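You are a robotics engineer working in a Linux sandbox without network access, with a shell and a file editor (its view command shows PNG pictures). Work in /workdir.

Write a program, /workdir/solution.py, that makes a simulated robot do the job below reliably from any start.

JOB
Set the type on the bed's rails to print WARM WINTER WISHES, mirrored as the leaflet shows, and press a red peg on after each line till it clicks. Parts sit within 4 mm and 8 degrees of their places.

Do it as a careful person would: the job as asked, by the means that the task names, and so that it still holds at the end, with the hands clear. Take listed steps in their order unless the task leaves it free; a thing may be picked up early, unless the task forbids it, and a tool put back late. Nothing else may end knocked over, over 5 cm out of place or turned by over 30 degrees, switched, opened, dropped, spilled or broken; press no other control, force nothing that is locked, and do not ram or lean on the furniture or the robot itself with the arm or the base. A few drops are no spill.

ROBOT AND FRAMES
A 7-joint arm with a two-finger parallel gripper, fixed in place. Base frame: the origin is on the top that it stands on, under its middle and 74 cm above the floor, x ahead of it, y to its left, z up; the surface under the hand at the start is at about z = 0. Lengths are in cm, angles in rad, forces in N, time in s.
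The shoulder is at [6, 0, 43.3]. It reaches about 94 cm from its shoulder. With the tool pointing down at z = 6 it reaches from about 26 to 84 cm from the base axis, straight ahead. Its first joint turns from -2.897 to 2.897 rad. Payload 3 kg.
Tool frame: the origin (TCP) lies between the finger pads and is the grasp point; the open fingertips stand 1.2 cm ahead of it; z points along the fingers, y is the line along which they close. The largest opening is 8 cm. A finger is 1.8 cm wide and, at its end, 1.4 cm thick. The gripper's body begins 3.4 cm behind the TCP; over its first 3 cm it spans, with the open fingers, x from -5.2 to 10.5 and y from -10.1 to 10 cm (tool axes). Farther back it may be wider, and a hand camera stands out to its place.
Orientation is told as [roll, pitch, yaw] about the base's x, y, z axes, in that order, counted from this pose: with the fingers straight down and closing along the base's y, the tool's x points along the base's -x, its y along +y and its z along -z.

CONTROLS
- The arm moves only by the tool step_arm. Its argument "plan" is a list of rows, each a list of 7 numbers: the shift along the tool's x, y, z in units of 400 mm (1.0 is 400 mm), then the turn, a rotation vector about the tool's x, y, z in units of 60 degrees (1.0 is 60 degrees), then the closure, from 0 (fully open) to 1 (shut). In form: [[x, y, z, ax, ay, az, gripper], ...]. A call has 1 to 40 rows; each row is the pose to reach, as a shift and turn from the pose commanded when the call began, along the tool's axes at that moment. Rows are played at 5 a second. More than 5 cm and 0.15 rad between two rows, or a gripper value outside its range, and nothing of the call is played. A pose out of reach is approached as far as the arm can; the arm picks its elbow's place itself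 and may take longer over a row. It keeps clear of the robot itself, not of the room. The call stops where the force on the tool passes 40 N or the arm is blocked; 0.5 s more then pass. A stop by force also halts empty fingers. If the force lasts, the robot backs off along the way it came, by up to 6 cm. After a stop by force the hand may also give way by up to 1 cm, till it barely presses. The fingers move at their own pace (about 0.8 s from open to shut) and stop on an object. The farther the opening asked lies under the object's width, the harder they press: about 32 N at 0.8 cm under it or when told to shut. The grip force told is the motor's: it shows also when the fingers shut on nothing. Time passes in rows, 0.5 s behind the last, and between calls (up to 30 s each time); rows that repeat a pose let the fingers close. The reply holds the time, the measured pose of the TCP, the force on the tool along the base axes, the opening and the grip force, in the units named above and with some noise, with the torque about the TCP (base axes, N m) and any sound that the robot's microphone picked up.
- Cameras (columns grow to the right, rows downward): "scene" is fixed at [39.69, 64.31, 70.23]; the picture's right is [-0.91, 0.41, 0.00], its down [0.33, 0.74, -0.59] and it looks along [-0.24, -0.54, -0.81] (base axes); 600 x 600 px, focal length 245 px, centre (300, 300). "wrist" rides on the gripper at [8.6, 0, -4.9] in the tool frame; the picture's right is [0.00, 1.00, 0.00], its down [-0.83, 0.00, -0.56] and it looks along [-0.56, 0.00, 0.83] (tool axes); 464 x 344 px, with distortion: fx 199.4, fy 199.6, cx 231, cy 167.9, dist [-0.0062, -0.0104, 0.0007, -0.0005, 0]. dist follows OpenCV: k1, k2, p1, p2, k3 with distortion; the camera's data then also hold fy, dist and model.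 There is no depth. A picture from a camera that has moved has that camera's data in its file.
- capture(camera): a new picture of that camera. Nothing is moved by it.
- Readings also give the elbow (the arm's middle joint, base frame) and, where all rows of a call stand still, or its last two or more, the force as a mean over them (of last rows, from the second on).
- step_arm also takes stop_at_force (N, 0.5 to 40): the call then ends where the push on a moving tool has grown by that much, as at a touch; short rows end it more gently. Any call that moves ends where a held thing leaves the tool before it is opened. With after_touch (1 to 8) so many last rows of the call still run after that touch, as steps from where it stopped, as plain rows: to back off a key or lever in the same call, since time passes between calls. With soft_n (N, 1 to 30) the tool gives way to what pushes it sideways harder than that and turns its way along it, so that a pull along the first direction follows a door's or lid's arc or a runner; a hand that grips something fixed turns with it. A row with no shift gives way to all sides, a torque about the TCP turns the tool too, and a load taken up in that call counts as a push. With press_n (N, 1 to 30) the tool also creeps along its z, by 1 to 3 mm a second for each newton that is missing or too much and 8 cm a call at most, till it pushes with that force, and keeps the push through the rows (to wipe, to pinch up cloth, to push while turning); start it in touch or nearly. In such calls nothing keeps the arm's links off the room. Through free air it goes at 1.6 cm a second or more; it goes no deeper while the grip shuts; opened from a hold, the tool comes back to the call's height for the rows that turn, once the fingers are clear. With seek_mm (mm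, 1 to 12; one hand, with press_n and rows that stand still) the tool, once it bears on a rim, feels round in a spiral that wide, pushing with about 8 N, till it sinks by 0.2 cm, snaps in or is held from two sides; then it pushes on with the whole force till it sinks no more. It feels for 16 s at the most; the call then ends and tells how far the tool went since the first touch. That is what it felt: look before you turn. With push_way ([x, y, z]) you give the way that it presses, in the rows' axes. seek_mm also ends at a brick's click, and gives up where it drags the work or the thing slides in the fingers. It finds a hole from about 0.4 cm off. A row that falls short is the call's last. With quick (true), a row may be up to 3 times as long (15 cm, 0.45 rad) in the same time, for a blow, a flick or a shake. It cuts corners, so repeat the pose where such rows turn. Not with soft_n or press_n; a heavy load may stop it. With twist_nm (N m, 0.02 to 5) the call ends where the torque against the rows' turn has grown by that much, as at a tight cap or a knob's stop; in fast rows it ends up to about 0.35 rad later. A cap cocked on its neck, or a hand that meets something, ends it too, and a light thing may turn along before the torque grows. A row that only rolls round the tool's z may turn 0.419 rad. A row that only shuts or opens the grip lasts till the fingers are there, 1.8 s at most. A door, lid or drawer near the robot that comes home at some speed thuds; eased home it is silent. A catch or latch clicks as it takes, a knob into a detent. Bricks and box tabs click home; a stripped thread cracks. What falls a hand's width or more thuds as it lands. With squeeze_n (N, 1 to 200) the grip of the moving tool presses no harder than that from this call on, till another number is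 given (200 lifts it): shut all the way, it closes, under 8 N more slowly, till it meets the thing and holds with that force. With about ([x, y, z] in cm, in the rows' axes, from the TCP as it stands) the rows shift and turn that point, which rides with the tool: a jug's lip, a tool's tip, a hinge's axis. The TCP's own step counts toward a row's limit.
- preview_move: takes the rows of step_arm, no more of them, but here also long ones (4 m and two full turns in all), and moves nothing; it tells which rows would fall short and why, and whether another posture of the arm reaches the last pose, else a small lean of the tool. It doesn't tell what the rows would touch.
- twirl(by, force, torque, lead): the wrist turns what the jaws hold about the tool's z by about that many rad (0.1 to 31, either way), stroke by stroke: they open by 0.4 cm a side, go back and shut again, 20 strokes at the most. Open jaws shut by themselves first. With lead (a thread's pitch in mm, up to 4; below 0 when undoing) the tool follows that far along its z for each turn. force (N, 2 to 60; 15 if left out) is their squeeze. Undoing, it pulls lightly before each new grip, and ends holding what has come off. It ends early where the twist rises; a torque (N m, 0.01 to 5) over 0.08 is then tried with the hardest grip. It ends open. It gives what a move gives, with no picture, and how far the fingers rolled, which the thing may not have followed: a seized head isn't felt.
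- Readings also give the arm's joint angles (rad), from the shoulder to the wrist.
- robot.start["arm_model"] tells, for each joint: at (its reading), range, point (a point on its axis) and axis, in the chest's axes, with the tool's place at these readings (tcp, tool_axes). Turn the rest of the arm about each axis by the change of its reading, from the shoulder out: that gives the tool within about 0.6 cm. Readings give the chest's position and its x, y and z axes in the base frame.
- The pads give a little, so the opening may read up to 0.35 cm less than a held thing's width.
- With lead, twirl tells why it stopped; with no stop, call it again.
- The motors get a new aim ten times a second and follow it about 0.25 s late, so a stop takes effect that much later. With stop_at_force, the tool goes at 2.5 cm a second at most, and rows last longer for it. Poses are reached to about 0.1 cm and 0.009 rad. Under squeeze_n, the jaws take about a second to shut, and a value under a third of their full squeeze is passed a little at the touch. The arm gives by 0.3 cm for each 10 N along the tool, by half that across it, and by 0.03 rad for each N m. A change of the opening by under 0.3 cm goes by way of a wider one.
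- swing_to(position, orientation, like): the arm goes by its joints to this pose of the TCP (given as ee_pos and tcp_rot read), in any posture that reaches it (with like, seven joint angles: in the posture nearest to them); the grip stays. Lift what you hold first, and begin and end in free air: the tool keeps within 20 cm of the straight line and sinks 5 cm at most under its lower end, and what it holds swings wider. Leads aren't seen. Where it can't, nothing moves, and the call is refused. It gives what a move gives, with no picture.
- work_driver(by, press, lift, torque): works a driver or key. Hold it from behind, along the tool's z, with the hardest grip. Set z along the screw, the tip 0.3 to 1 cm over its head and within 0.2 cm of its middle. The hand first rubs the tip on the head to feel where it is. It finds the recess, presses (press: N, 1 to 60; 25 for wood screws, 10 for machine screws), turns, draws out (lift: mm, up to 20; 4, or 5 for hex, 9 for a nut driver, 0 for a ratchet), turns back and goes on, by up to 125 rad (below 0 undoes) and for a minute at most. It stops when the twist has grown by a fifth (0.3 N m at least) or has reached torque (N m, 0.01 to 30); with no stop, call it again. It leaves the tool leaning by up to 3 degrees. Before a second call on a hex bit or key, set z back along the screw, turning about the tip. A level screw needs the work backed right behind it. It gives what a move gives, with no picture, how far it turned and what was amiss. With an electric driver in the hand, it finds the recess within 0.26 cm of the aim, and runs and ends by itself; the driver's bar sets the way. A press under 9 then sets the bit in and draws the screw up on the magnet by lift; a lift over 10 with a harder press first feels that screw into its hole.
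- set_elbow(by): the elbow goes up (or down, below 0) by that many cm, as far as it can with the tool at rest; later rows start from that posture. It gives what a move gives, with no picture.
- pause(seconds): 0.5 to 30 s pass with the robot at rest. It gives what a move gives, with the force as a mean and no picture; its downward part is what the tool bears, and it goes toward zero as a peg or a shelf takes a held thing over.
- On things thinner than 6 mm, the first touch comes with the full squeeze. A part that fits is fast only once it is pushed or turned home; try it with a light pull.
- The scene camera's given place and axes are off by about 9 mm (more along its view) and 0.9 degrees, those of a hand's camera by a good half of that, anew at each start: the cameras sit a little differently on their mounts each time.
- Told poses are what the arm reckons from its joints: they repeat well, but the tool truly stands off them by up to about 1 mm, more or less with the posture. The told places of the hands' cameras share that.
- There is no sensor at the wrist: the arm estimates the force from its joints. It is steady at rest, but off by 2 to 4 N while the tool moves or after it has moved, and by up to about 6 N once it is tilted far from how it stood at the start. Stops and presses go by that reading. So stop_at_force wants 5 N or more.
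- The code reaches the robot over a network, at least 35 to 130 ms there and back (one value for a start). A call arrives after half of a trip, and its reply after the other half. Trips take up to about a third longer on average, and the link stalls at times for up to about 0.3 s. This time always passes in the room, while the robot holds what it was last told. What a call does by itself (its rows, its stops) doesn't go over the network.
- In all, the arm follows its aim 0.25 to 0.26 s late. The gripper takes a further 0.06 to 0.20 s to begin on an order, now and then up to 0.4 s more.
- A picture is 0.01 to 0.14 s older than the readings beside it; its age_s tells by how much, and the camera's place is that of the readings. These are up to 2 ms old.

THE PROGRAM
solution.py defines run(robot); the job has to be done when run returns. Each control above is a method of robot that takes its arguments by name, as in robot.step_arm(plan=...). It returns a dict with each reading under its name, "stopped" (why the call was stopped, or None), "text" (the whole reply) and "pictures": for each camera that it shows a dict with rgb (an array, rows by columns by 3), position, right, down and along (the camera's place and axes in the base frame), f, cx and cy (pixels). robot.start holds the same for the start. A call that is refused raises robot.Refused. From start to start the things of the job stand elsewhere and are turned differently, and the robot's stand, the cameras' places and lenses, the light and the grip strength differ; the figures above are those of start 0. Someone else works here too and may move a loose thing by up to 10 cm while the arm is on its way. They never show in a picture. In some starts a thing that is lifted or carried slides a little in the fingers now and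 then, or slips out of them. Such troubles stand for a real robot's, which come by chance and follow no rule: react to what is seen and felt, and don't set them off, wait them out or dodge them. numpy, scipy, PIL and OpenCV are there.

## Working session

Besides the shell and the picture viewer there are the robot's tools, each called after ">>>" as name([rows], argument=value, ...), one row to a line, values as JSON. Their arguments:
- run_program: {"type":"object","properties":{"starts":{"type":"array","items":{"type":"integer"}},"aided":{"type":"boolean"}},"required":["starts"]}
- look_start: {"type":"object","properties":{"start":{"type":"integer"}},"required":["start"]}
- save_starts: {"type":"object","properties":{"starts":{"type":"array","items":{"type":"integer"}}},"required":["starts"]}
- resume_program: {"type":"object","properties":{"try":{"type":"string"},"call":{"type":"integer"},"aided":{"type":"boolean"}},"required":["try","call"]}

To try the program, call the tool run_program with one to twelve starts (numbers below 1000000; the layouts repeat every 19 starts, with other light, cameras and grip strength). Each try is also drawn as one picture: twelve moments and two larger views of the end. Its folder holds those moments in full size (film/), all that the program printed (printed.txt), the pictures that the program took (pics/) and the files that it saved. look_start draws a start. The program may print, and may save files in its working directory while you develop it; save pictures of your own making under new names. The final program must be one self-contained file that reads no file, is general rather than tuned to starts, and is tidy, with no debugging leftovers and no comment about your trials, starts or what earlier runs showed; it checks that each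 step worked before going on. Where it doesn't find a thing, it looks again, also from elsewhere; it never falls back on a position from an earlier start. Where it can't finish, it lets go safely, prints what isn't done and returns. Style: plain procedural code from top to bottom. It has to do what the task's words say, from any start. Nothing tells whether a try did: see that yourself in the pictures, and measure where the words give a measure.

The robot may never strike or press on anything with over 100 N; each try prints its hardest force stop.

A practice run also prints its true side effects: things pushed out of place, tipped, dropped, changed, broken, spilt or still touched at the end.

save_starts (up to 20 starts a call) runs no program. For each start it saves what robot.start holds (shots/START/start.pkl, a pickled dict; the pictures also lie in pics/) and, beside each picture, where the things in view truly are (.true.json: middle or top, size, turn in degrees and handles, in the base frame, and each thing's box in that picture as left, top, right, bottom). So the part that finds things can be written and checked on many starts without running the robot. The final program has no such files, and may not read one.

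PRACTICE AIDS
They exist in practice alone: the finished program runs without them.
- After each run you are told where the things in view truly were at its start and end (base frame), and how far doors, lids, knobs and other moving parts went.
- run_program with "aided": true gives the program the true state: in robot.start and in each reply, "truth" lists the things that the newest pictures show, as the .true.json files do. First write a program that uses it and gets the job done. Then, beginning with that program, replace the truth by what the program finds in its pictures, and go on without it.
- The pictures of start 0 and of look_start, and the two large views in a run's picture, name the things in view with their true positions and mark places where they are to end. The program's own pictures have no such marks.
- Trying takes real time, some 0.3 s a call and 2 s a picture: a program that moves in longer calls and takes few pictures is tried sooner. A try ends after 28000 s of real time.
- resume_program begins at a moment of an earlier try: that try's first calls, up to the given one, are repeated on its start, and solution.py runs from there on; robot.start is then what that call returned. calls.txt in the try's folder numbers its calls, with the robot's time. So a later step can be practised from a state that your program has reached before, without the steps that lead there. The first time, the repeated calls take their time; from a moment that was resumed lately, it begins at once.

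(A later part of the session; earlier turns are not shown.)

View /workdir/a.png

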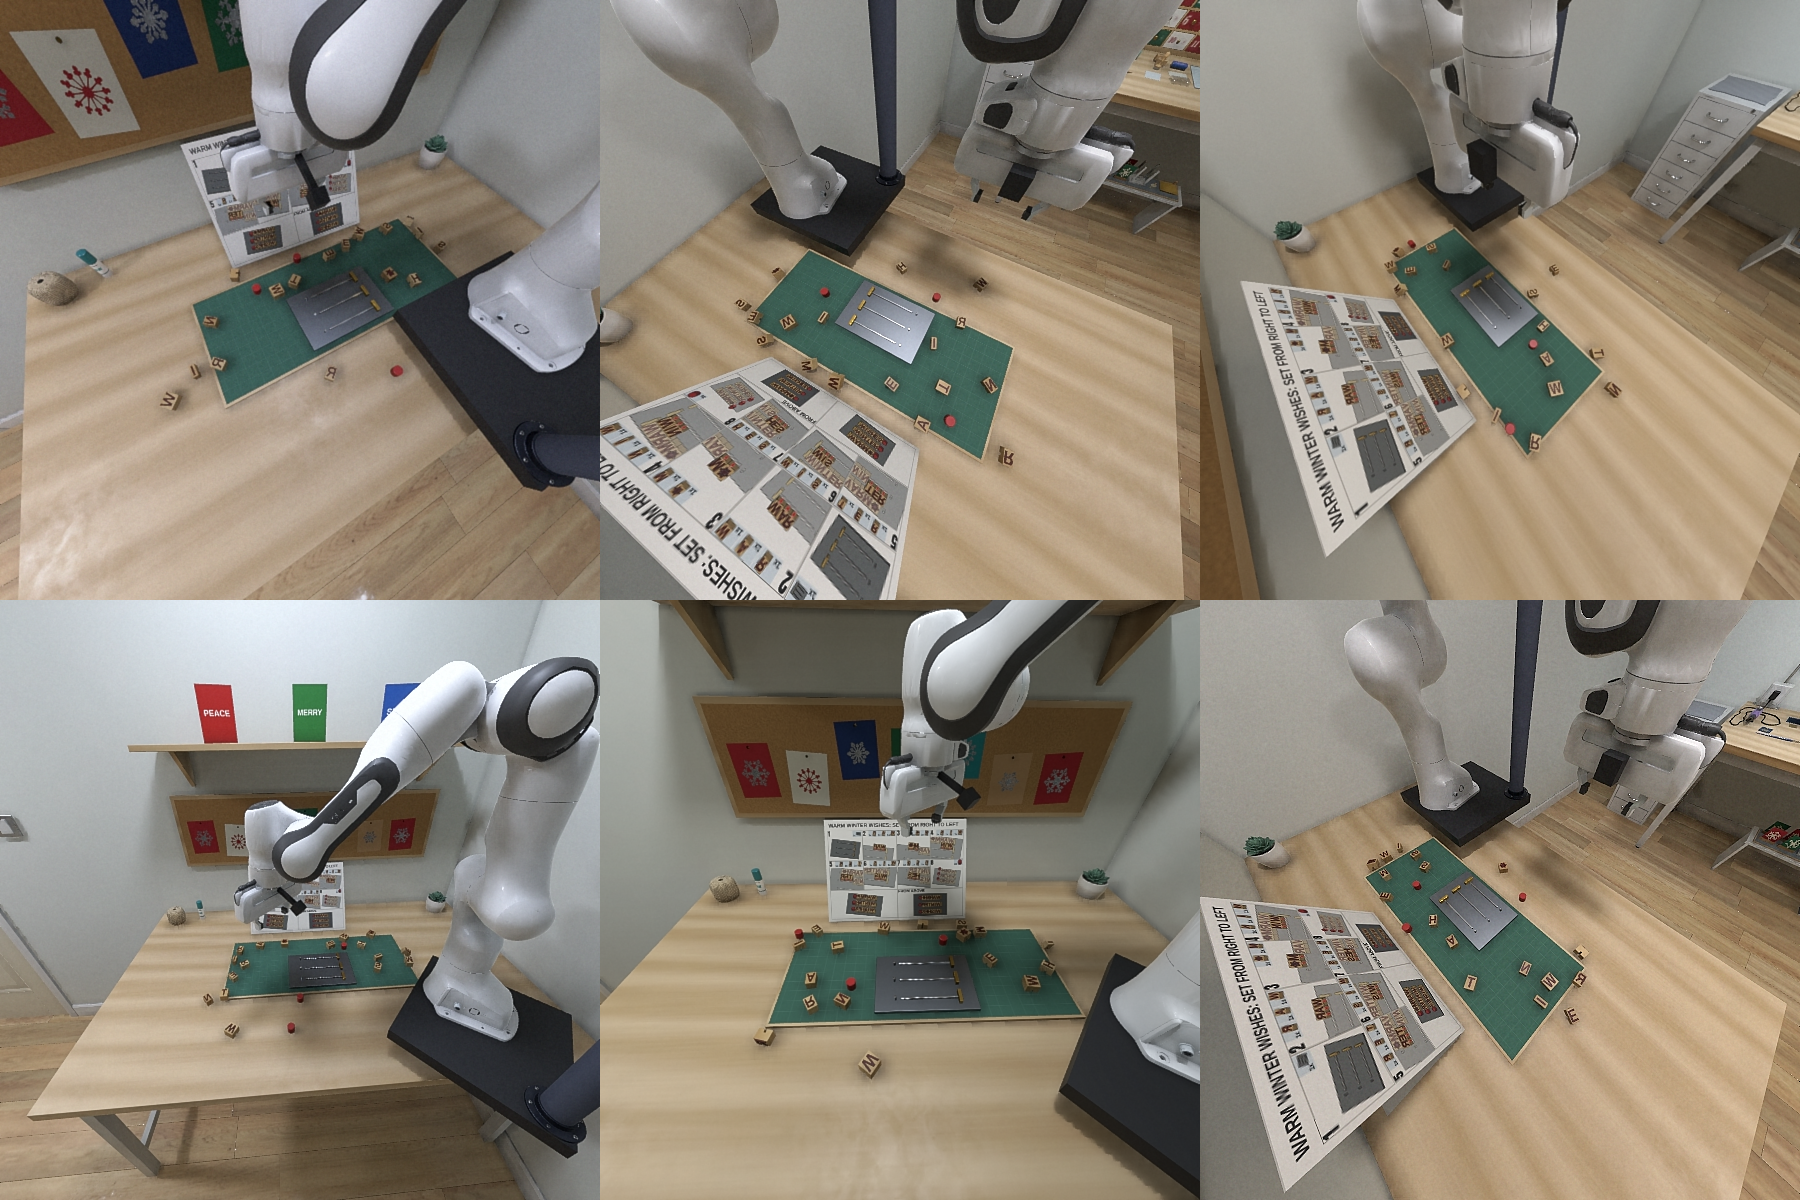

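View /workdir/c.png

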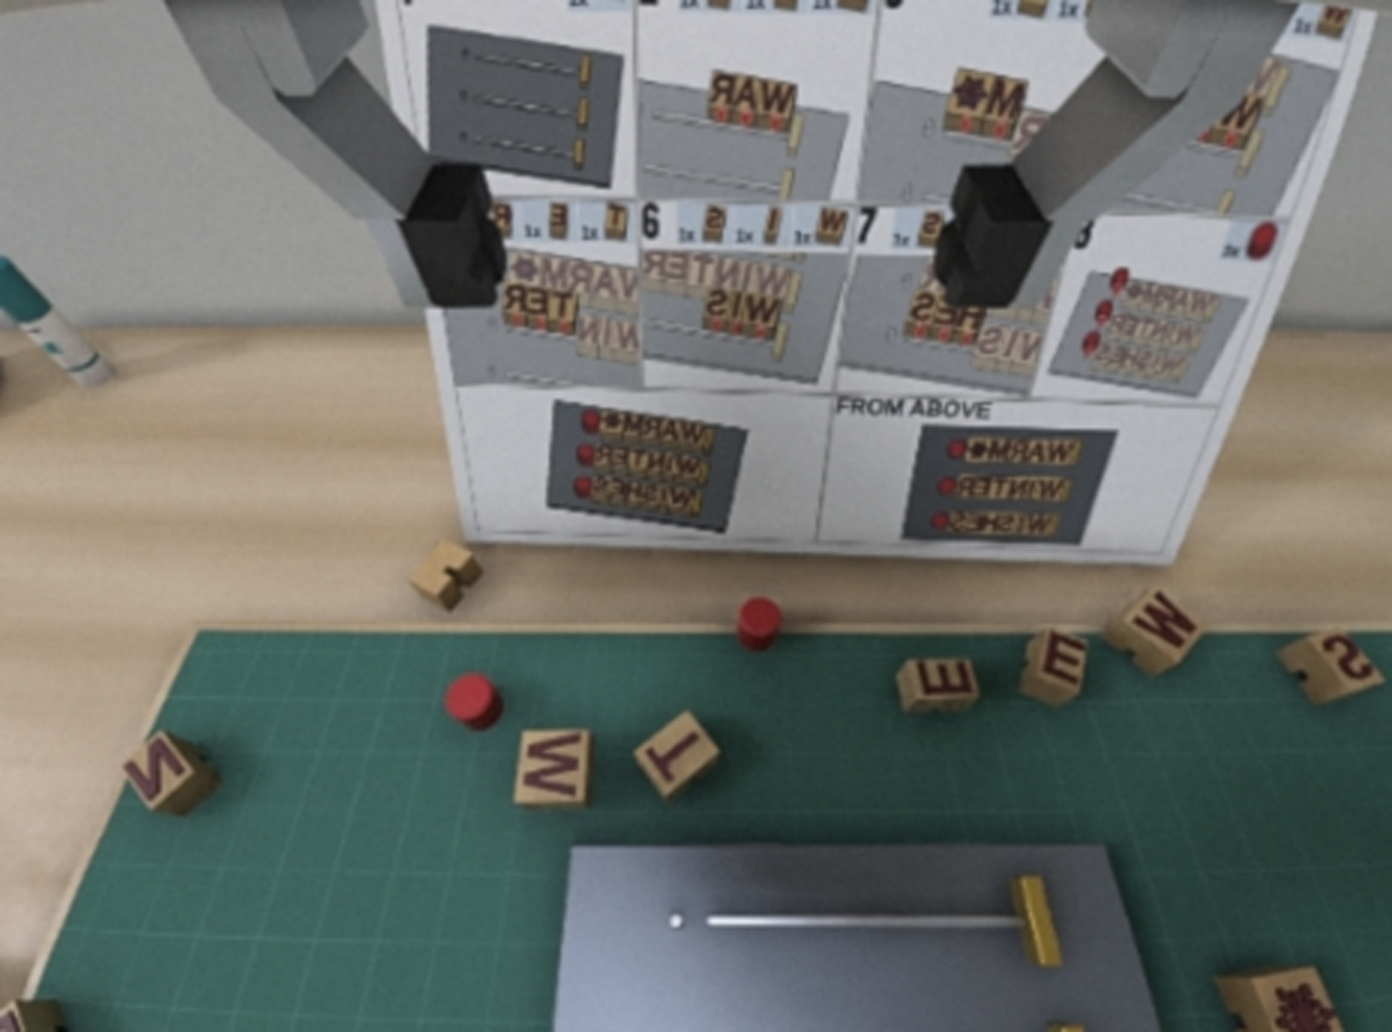

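```bash
cd /workdir; cat > base.py <<'EOF'
import time, pickle
import numpy as np, cv2
from scipy.spatial.transform import Rotation as Rot
R0=np.diag([-1.,1.,-1.])
def Rof(rpy): return Rot.from_euler('xyz',rpy).as_matrix()@R0
def pose(r): return np.array(r['ee_pos'],float),Rof(r['tcp_rot'])
S={}
def move(robot,p,R,g=0.0,step=4.5,astep=0.14,hold=0,**kw):
    p0,R0_=pose(S['r'])
    d=R0_.T@(np.array(p,float)-p0); rv=Rot.from_matrix(R0_.T@R).as_rotvec()
    n=int(max(1,np.ceil(np.linalg.norm(d)/step),np.ceil(np.linalg.norm(rv)/astep)))
    rows=[list(d*k/n/40)+list(rv*k/n/(np.pi/3))+[g] for k in range(1,n+1)]
    rows+=[rows[-1]]*hold
    t=time.time()
    S['r']=robot.step_arm(plan=[[float(x) for x in r] for r in rows],**kw)
    r=S['r']
    print('move',np.round(p,2),'->',r['ee_pos'],r['tcp_rot'],'F',r['force'],r['stopped'],list(r.get('pictures',{})),r['clock'],round(time.time()-t,2),r['joint angles'])
    return r
SH=[]
def shot(robot,cam='wrist'):
    t=time.time()
    r=robot.capture(camera=cam); SH.append(r)
    print('capture',round(time.time()-t,2),list(r))
    pickle.dump(SH,open('shots.pkl','wb'))
    return r
def look(robot,target,dist,yaw,tilt=0.0,g=0.0):
    # camera axis through target; tilt = angle of camera axis from straight down, toward heading yaw
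    R=Rof([0,0.597-tilt,yaw])
    ax=R@np.array([-0.5621,0,0.8271])
    p=np.array(target,float)-ax*dist-R@np.array([8.6,0,-4.9])
    move(robot,p,R,g)
    return shot(robot)
EOF
cp base.py solution.py; cat >> solution.py <<'EOF'
def run(robot):
    S['r']=robot.start
    print(robot.start.get('truth'))
    r=move(robot,[30,32,25],Rof([0,0,0]))
    print(r['text']); print(r.keys())
    look(robot,[24,32,2],25,0)
    look(robot,[24,32,2],17,0)
    look(robot,[24,40,2],14,0,0.6)
    look(robot,[24,24,2],14,0,0.6)
    look(robot,[35,40,2],15,0,0.6)
    look(robot,[35,40,2],25,0,0.3)
    look(robot,[52,26,6],18,0,0.8)
    look(robot,[52,38,6],18,0,0.8)
    look(robot,[55,26,14],18,0,0.9)
    look(robot,[55,38,14],18,0,0.9)
    look(robot,[57,26,21],18,0,0.9)
    look(robot,[57,38,21],18,0,0.9)
    move(robot,[30,32,25],Rof([0,0,0]))
    look(robot,[24,40,2],14,-1.57,0.7)
    shot(robot,'scene')
EOF
```

```text
(no output)
```

>>> run_program(starts=[6], aided=true)

```text
start 6: the program ran to its end; ended at 27 s after 29 calls; force stops 0; side effects: none; picture: runs/003_start6/film.png
truly, at the start (base frame, cm): letter w block middle [21.8, 72.1, 1.2], turned -43.0 degrees; letter a block middle [45.8, 49.0, 1.1], turned -125.0 degrees; letter r block middle [24.1, 60.4, 2.1], turned -44.0 degrees; letter m block middle [39.4, -6.4, 1.8], turned 30.0 degrees; snowflake block middle [25.8, 12.0, 2.1], turned -85.0 degrees; letter w block middle [35.1, 41.0, 2.1], turned -178.0 degrees; letter i block middle [34.0, -5.3, 2.1], turned 85.0 degrees; letter n block middle [34.7, 58.8, 2.1], turned -37.0 degrees; letter t block middle [35.7, 35.5, 2.1], turned 39.0 degrees; letter e block middle [40.1, 16.7, 2.1], turned 63.0 degrees; letter r block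 middle [11.0, 39.1, 1.2], turned -138.0 degrees; letter w block middle [42.0, 10.8, 2.1], turned -51.0 degrees; letter i block middle [25.4, 65.9, 1.2], turned 95.0 degrees; letter s block middle [40.0, 2.3, 2.1], turned 104.0 degrees; letter h block middle [21.3, 7.1, 2.1], turned 79.0 degrees; letter e block middle [39.1, 22.8, 2.1], turned -178.0 degrees
truly, at the end (base frame, cm): letter w block middle [21.8, 72.1, 1.2], turned -43.0 degrees; letter a block middle [45.8, 49.0, 1.1], turned -125.0 degrees; letter r block middle [24.1, 60.4, 2.1], turned -44.0 degrees; letter m block middle [39.4, -6.4, 1.8], turned 30.0 degrees; snowflake block middle [25.8, 12.0, 2.1], turned -85.0 degrees; letter w block middle [35.1, 41.0, 2.1], turned -178.0 degrees; letter i block middle [34.0, -5.3, 2.1], turned 85.0 degrees; letter n block middle [34.7, 58.8, 2.1], turned -37.0 degrees; letter t block middle [35.7, 35.5, 2.1], turned 39.0 degrees; letter r block middle [11.0, 39.1, 1.2], turned -138.0 degrees; letter w block middle [42.0, 10.8, 2.1], turned -51.0 degrees; letter i block middle [25.4, 65.9, 1.2], turned 95.0 degrees; letter s block middle [40.0, 2.3, 2.1], turned 104.0 degrees; letter h block middle [21.3, 7.1, 2.1], turned 79.0 degrees; letter e block middle [39.1, 22.8, 2.1], turned -178.0 degrees; letter s block middle [27.2, -8.1, 1.2], turned 14.0 degrees
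ed', 'text', 'taken', 'truth', 'pictures']
move [24.71 24.    8.68] -> [24.61, 23.97, 8.75] [0.003, 0.0, 0.002] F [-1.0, -0.6, 0.0] None [] 7.3 0.98 [0.819, 0.435, 0.185, 2.887, 0.412, -0.192, 0.581]
capture 0.84 ['stopped', 'text', 'taken', 'truth', 'pictures']
move [35.15 40.    9.51] -> [35.21, 40.04, 9.41] [-0.005, 0.004, 0.002] F [-1.2, -0.4, 0.1] None [] 9.1 1.13 [1.157, 0.578, -0.161, 2.328, 0.347, 0.262, 0.684]
capture 0.78 ['stopped', 'text', 'taken', 'truth', 'pictures']
move [34.4  40.   18.68] -> [34.32, 39.92, 18.64] [0.003, 0.288, 0.002] F [0.3, -0.4, -2.7] None [] 10.6 1.03 [1.005, 0.349, -0.096, 2.29, 0.401, 0.724, 0.579]
capture 0.86 ['stopped', 'text', 'taken', 'truth', 'pictures']
move [48.5  26.   15.48] -> [48.53, 25.92, 15.51] [0.002, -0.199, 0.0] F [-0.3, -0.7, -0.1] None [] 12.4 0.98 [0.944, 0.419, -0.33, 2.484, 0.138, 0.099, 0.515]
capture 0.98 ['stopped', 'text', 'taken', 'truth', 'pictures']
move [48.5  38.   15.48] -> [48.47, 38.09, 15.34] [-0.005, -0.201, 0.0] F [-0.7, -2.0, -1.3] None [] 13.7 0.76 [1.171, 0.564, -0.386, 2.218, 0.183, 0.269, 0.682]
capture 0.65 ['stopped', 'text', 'taken', 'truth', 'pictures']
move [50.57 26.   23.08] -> [50.54, 25.94, 23.09] [0.004, -0.311, 0.002] F [1.7, -0.5, -0.6] None [] 15.4 1.21 [1.258, 0.269, -0.684, 2.519, -0.026, 0.155, 0.639]
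capture 0.83 ['stopped', 'text', 'taken', 'truth', 'pictures']
move [50.57 38.   23.08] -> [50.58, 38.08, 23.16] [-0.002, -0.296, -0.004] F [-1.0, -0.7, -0.3] None [] 16.8 0.78 [1.325, 0.426, -0.578, 2.244, 0.037, 0.33, 0.782]
capture 0.7 ['stopped', 'text', 'taken', 'truth', 'pictures']
move [52.57 26.   30.08] -> [52.58, 25.91, 30.0] [0.002, -0.309, 0.002] F [-0.5, -0.6, -2.4] None [] 18.4 0.9 [1.314, 0.103, -0.796, 2.45, -0.229, 0.36, 0.733]
capture 1.01 ['stopped', 'text', 'taken', 'truth', 'pictures']
move [52.57 38.   30.08] -> [52.74, 37.97, 30.11] [-0.004, -0.304, -0.003] F [0.0, -1.0, -0.8] None [] 20.5 1.58 [1.381, 0.314, -0.679, 2.185, -0.026, 0.487, 0.773]
capture 0.78 ['stopped', 'text', 'taken', 'truth', 'pictures']
move [30 32 25] -> [29.94, 32.06, 25.06] [0.004, 0.005, -0.001] F [0.0, -2.3, -1.9] None [] 23.2 1.49 [1.491, -0.101, -0.583, 2.724, -0.103, 0.504, 1.004]
move [24.   39.96  8.72] -> [23.97, 39.96, 8.68] [0.0, -0.108, -1.571] F [-1.8, 0.3, 0.2] None [] 26.2 1.85 [1.969, 0.689, -0.639, 2.389, 0.951, 0.464, 2.079]
capture 1.16 ['stopped', 'text', 'taken', 'truth', 'pictures']
capture 0.76 ['stopped', 'text', 'taken', 'truth', 'pictures']
```

```bash
cd /workdir; ls -R runs/003_start6 | head -80; cut -c1-400 runs/003_start6/printed.txt | head -40; cat runs/003_start6/calls.txt | cut -c1-200 | head -10
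cat > mont.py <<'EOF'
import sys,cv2,numpy as np
def mont(ims,cols,scale=1.0,out='a.png'):
    ims=[cv2.resize(i,None,fx=scale,fy=scale,interpolation=cv2.INTER_CUBIC) if scale!=1 else i for i in ims]
    h=max(i.shape[0] for i in ims); w=max(i.shape[1] for i in ims)
    rows=(len(ims)+cols-1)//cols
    M=np.zeros((rows*h,cols*w,3),np.uint8)
    for k,i in enumerate(ims):
        if i.ndim==2: i=np.dstack([i]*3)
        M[k//cols*h:k//cols*h+i.shape[0],k%cols*w:k%cols*w+i.shape[1]]=i
    cv2.imwrite(out,M)
if __name__=='__main__':
    mont([cv2.imread(f)[::-1,::-1] if 'wrist' in f else cv2.imread(f) for f in sys.argv[4:]],int(sys.argv[2]),float(sys.argv[3]),sys.argv[1])
EOF
F=(runs/003_start6/pics/*wrist.png); python3 mont.py a.png 2 2 ${F[@]:1:6};  python3 mont.py b.png 2 2 ${F[@]:7:6}
```

```text
runs/003_start6:
calls.txt
film
film.png
pics
printed.txt
shots.pkl
solution.py

runs/003_start6/film:
00_0s.png
01_6s.png
02_6s.png
03_12s.png
04_12s.png
05_18s.png
06_18s.png
07_26s.png
08_26s.png
09_26s.png
10_26s.png
11_27s.png

runs/003_start6/pics:
000_scene.json
000_scene.png
000_wrist.json
000_wrist.png
003_wrist.json
003_wrist.png
005_wrist.json
005_wrist.png
008_wrist.json
008_wrist.png
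010_wrist.json
010_wrist.png
012_wrist.json
012_wrist.png
014_wrist.json
014_wrist.png
017_wrist.json
017_wrist.png
019_wrist.json
019_wrist.png
021_wrist.json
021_wrist.png
023_wrist.json
023_wrist.png
026_wrist.json
026_wrist.png
028_wrist.json
028_wrist.png
032_wrist.json
032_wrist.png
033_scene.json
033_scene.png
[{'name': 'letter w block', 'centre': [21.8, 72.1, 1.2], 'size': [3.0, 3.0, 2.3], 'yaw': -43.0, 'tilt': 0, 'foot_top_z': [0.0, 2.3]}, {'name': 'letter a block', 'centre': [45.8, 49.0, 1.1], 'size': [2.2, 3.0, 2.3], 'yaw': -125.0, 'tilt': 90, 'foot_top_z': [0.0, 2.2]}, {'name': 'letter r block', 'centre': [24.1, 60.4, 2.1], 'size': [2.1, 3.0, 2.3], 'yaw': -44.0, 'tilt': 0, 'foot_top_z': [0.9, 3.2]}
move [30 32 25] -> [29.98, 31.98, 25.01] [0.002, -0.003, -0.002] F [1.3, 1.9, -0.7] None [] 1.2 0.92 [0.834, -0.086, 0.096, 2.73, 0.014, 0.494, 0.918]
clock: 1.2
ee_pos: [29.98, 31.98, 25.01]
tcp_rot: [0.002, -0.003, -0.002]
force: [1.3, 1.9, -0.7]
moment: [-0.12, 0.14, -0.13]
gripper_width: 7.99
finger_force: 0.0
joint angles: [0.834, -0.086, 0.096, 2.73, 0.014, 0.494, 0.918]
elbow: [9.1, 4.61, 75.49]
joints allow a turn about the tool's z of: [1.047, -4.538]
chest position: [-0.01, -0.01, 43.31]
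chest axes: [[1.0, 0.0, 0.0], [0.0, 1.0, 0.0], [0.0, 0.0, 1.0]]
dict_keys(['stopped', 'text', 'clock', 'ee_pos', 'tcp_rot', 'force', 'moment', 'gripper_width', 'finger_force', 'joint angles', 'elbow', "joints allow a turn about the tool's z of", 'chest position', 'chest axes', 'truth', 'pictures'])
move [28.36 32.   18.11] -> [28.31, 32.07, 18.12] [0.0, 0.599, 0.002] F [-2.1, -1.1, 0.7] None [] 2.8 1.1 [0.747, 0.272, 0.065, 2.45, 0.515, 0.925, 0.391]
capture 0.91 ['stopped', 'text', 'taken', 'truth', 'pictures']
move [28.36 32.   10.11] -> [28.39, 31.91, 10.12] [0.0, 0.599, 0.002] F [-1.9, -2.0, -0.2] None [] 4.0 0.75 [0.763, 0.501, 0.063, 2.388, 0.585, 0.775, 0.291]
capture 0.81 ['stopped', 'text', 'taken', 'truth', 'pictures']
move [24.71 40.    8.68] -> [24.79, 40.02, 8.65] [-0.002, -0.007, -0.003] F [-0.1, -1.0, -1.8] None [] 5.7 1.02 [1.344, 0.532, -0.124, 2.489, 0.431, 0.134, 0.813]
capture 1.33 ['stopped', 'text', 'taken', 'truth', 'pictures']
move [24.71 24.    8.68] -> [24.61, 23.97, 8.75] [0.003, 0.0, 0.002] F [-1.0, -0.6, 0.0] None [] 7.3 0.98 [0.819, 0.435, 0.185, 2.887, 0.412, -0.192, 0.581]
capture 0.84 ['stopped', 'text', 'taken', 'truth', 'pictures']
move [35.15 40.    9.51] -> [35.21, 40.04, 9.41] [-0.005, 0.004, 0.002] F [-1.2, -0.4, 0.1] None [] 9.1 1.13 [1.157, 0.578, -0.161, 2.328, 0.347, 0.262, 0.684]
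capture 0.78 ['stopped', 'text', 'taken', 'truth', 'pictures']
move [34.4  40.   18.68] -> [34.32, 39.92, 18.64] [0.003, 0.288, 0.002] F [0.3, -0.4, -2.7] None [] 10.6 1.03 [1.005, 0.349, -0.096, 2.29, 0.401, 0.724, 0.579]
capture 0.86 ['stopped', 'text', 'taken', 'truth', 'pictures']
move [48.5  26.   15.48] -> [48.53, 25.92, 15.51] [0.002, -0.199, 0.0] F [-0.3, -0.7, -0.1] None [] 12.4 0.98 [0.944, 0.419, -0.33, 2.484, 0.138, 0.099, 0.515]
capture 0.98 ['stopped', 'text', 'taken', 'truth', 'pictures']
move [48.5  38.   15.48] -> [48.47, 38.09, 15.34] [-0.005, -0.201, 0.0] F [-0.7, -2.0, -1.3] None [] 13.7 0.76 [1.171, 0.564, -0.386, 2.218, 0.183, 0.269, 0.682]
capture 0.65 ['stopped', 'text', 'taken', 'truth', 'pictures']
move [50.57 26.   23.08] -> [50.54, 25.94, 23.09] [0.004, -0.311, 0.002] F [1.7, -0.5, -0.6] None [] 15.4 1.21 [1.258, 0.269, -0.684, 2.519, -0.026, 0.155, 0.639]
capture 0.83 ['stopped', 'text', 'taken', 'truth', 'pictures']
move [50.57 38.   23.08] -> [50.58, 38.08, 23.16] [-0.002, -0.296, -0.004] F [-1.0, -0.7, -0.3] None [] 16.8 0.78 [1.325, 0.426, -0.578, 2.244, 0.037, 0.33, 0.782]
capture 0.7 ['stopped', 'text', 'taken', 'truth', 'pictures']
move [52.57 26.   30.08] -> [52.58, 25.91, 30.0] [0.002, -0.309, 0.002] F [-0.5, -0.6, -2.4] None [] 18.4 0.9 [1.314, 0.103, -0.796, 2.45, -0.229, 0.36, 0.733]
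capture 1.01 ['stopped', 'text', 'taken', 'truth', 'pictures']
move [52.57 38.   30.08] -> [52.74, 37.97, 30.11] [-0.004, -0.304, -0.003] F [0.0, -1.0, -0.8] None [] 20.5 1.58 [1.381, 0.314, -0.679, 2.185, -0.026, 0.487, 0.773]
capture 0.78 ['stopped', 'text', 'taken', 'truth', 'pictures']
move [30 32 25] -> [29.94, 32.06, 25.06] [0.004, 0.005, -0.001] F [0.0, -2.3, -1.9] None [] 23.2 1.49 [1.491, -0.101, -0.583, 2.724, -0.103, 0.504, 1.004]
1 1.2 s step_arm
2 2.8 s step_arm
3 3.0 s capture
4 4.0 s step_arm
5 4.1 s capture
6 5.7 s step_arm
7 5.8 s capture
8 7.3 s step_arm
9 7.4 s capture
10 9.1 s step_arm
```

View /workdir/a.png

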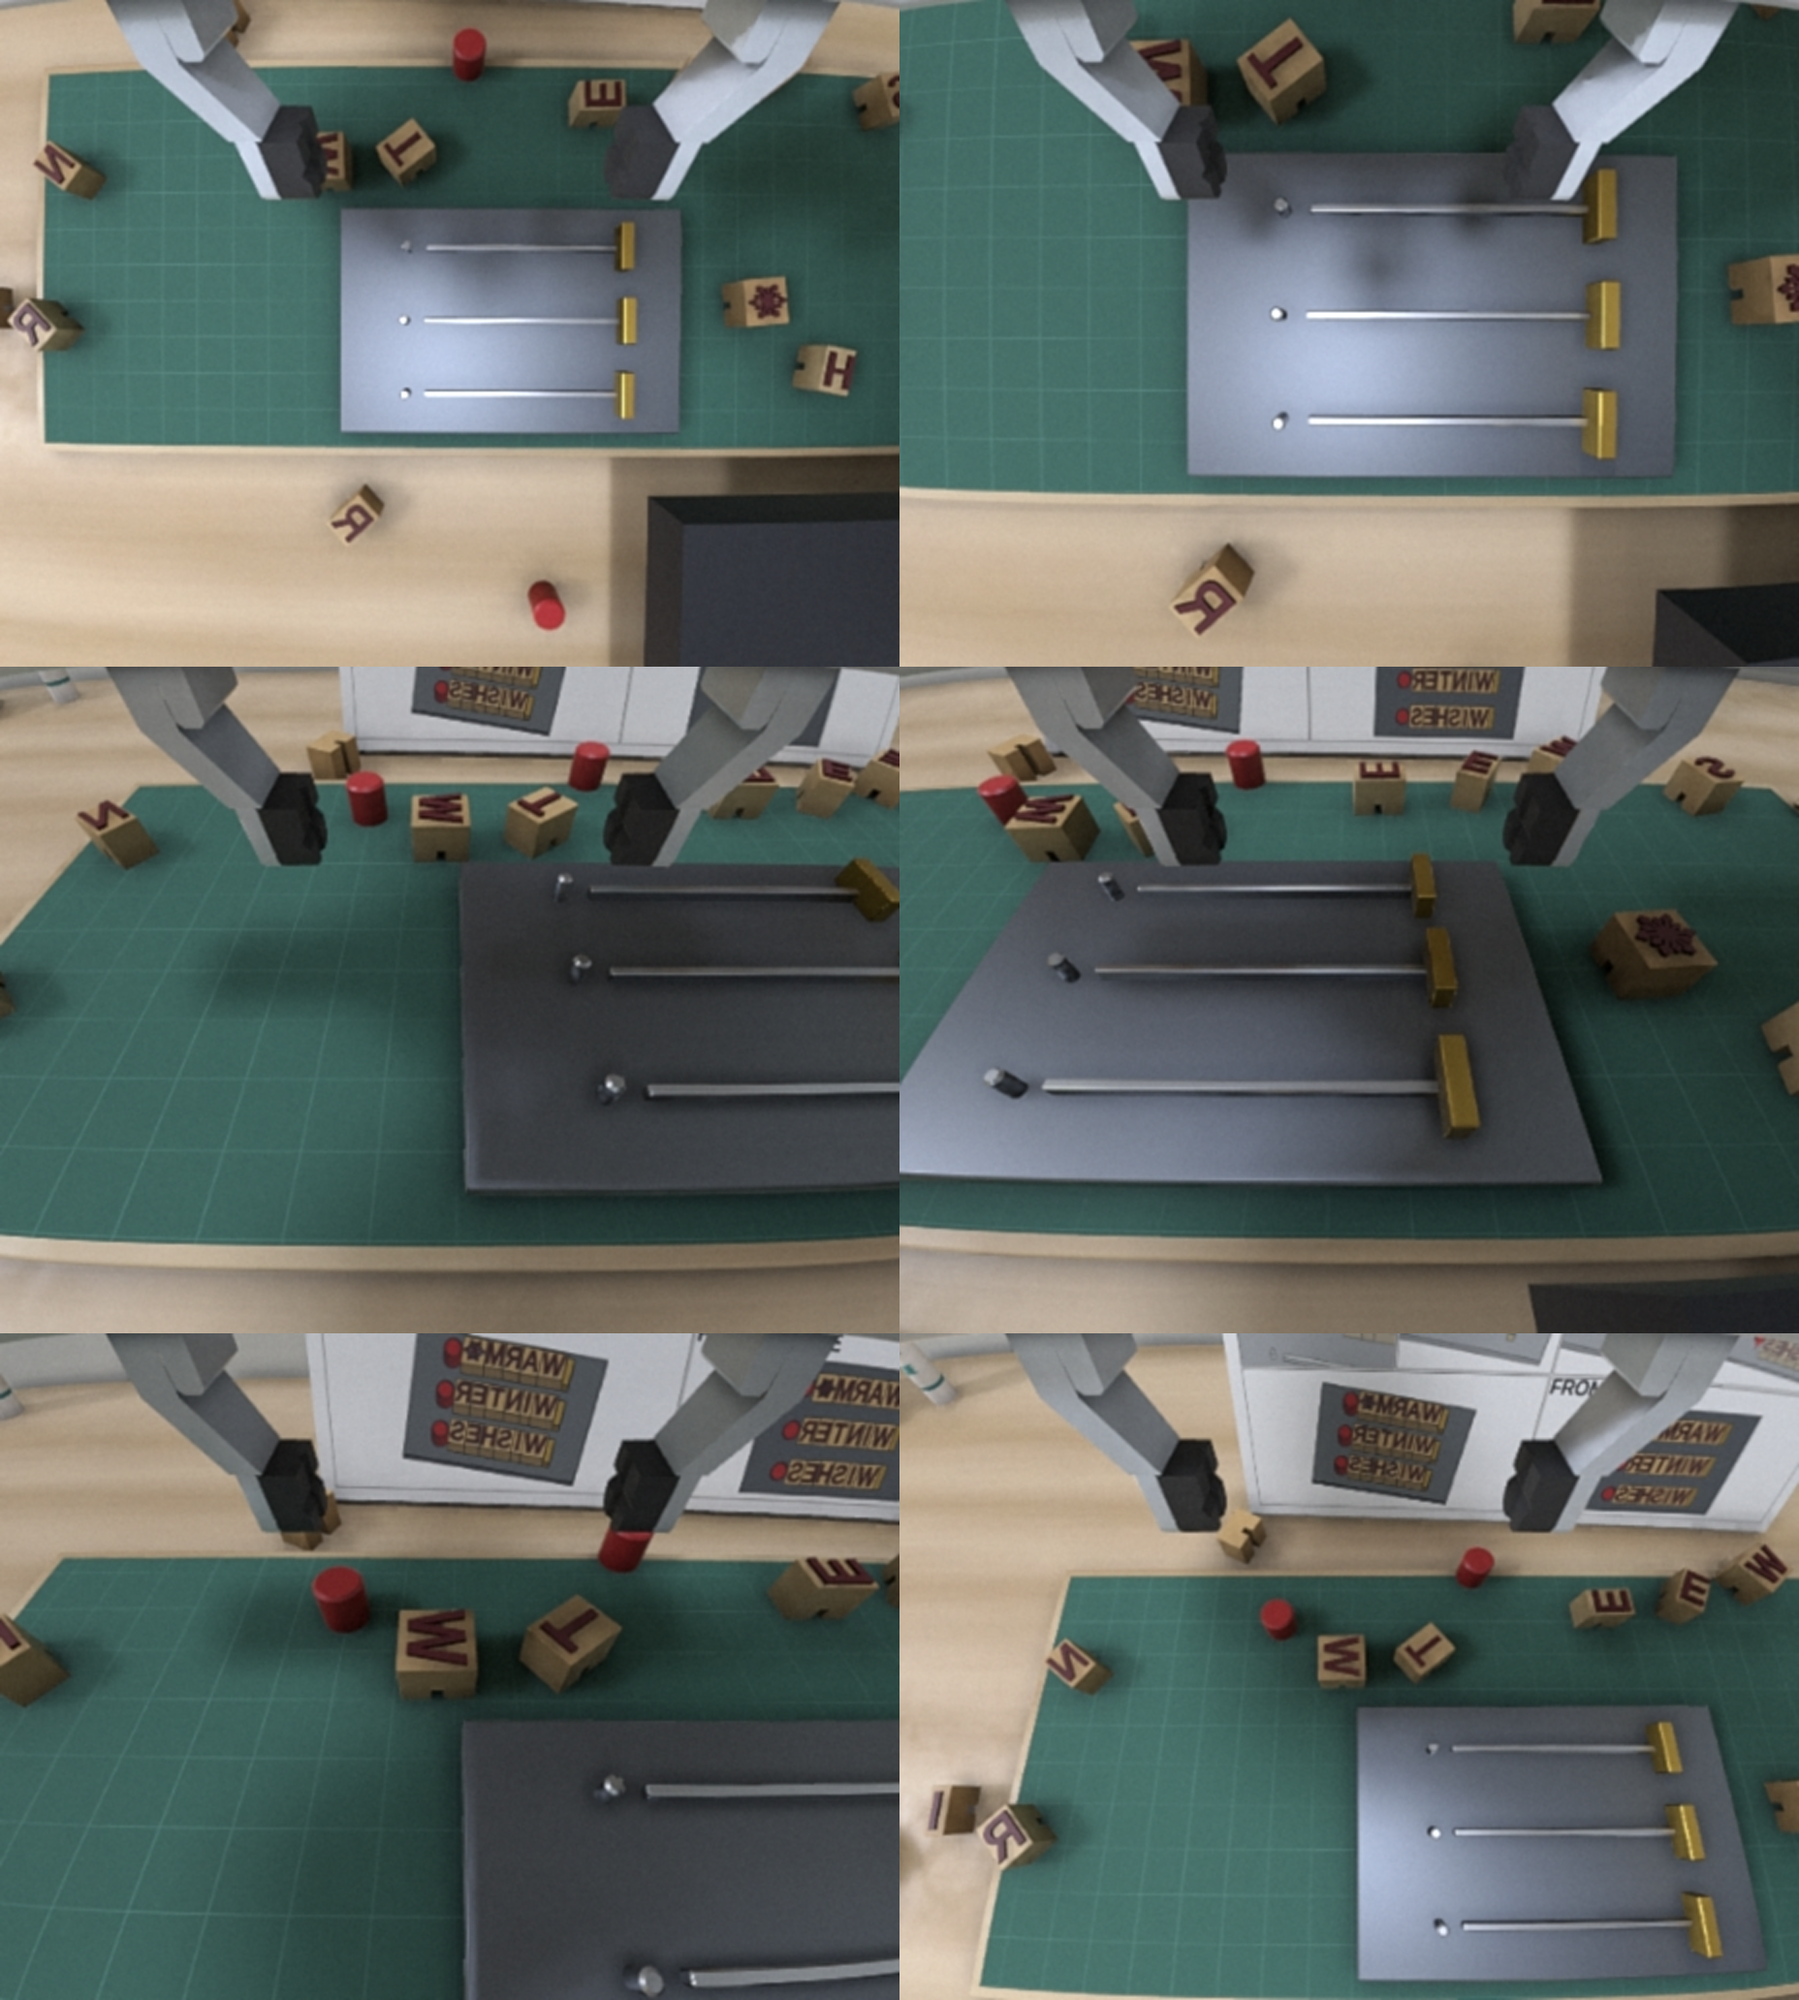

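View /workdir/b.png

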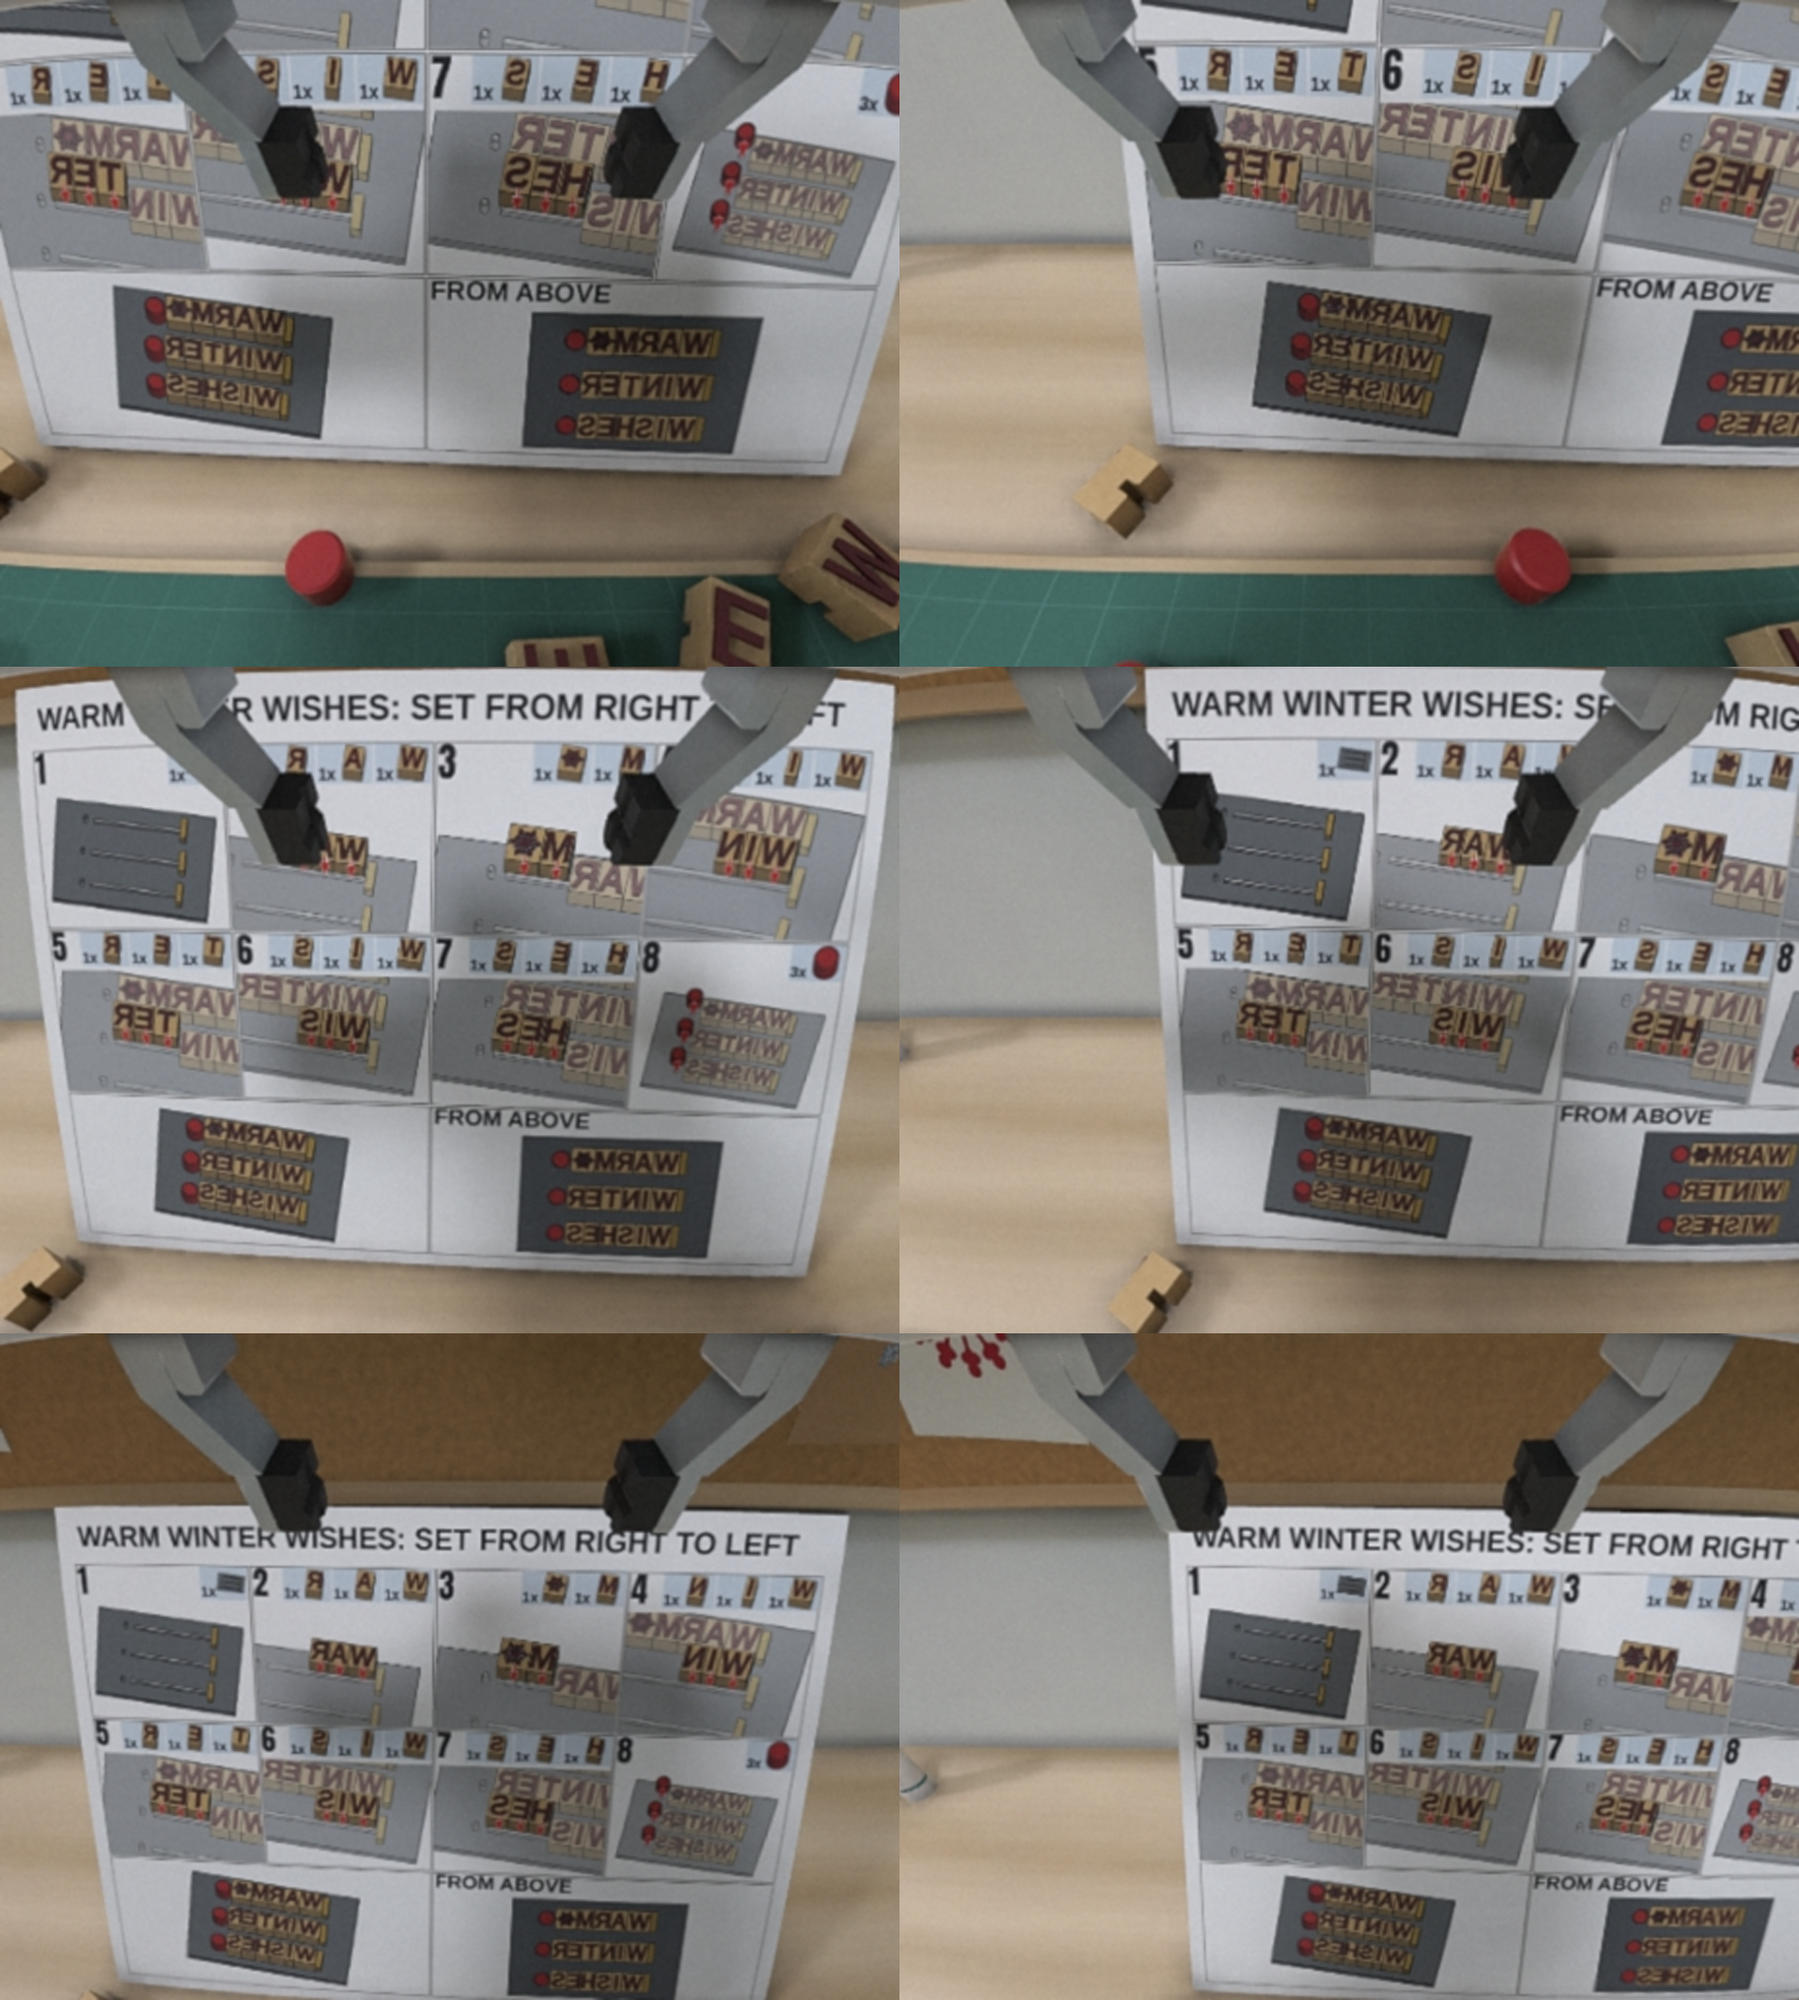

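```bash
cd /workdir; python3 -c "
import pickle,cv2,numpy as np
from mont import mont
I=lambda s:pickle.load(open(f'shots/{s}/start.pkl','rb'))['pictures']['scene']['rgb'][:,:,::-1]
ims=[I(4)[100:260,350:510],I(17)[50:210,220:380],I(10)[100:260,240:400],I(9)[190:350,210:370],I(15)[150:450,0:300],I(16)[100:400,100:400]]
mont([cv2.resize(i,(560,560),interpolation=cv2.INTER_CUBIC) for i in ims],3,1,'a.png')
"; python3 -c "
import cv2;print(cv2.imread('/workdir/runs/003_start6/film.png').shape, cv2.imread('/workdir/runs/003_start6/film/03_12s.png').shape)"
```

```text
(1000, 1280, 3) (400, 640, 3)
```

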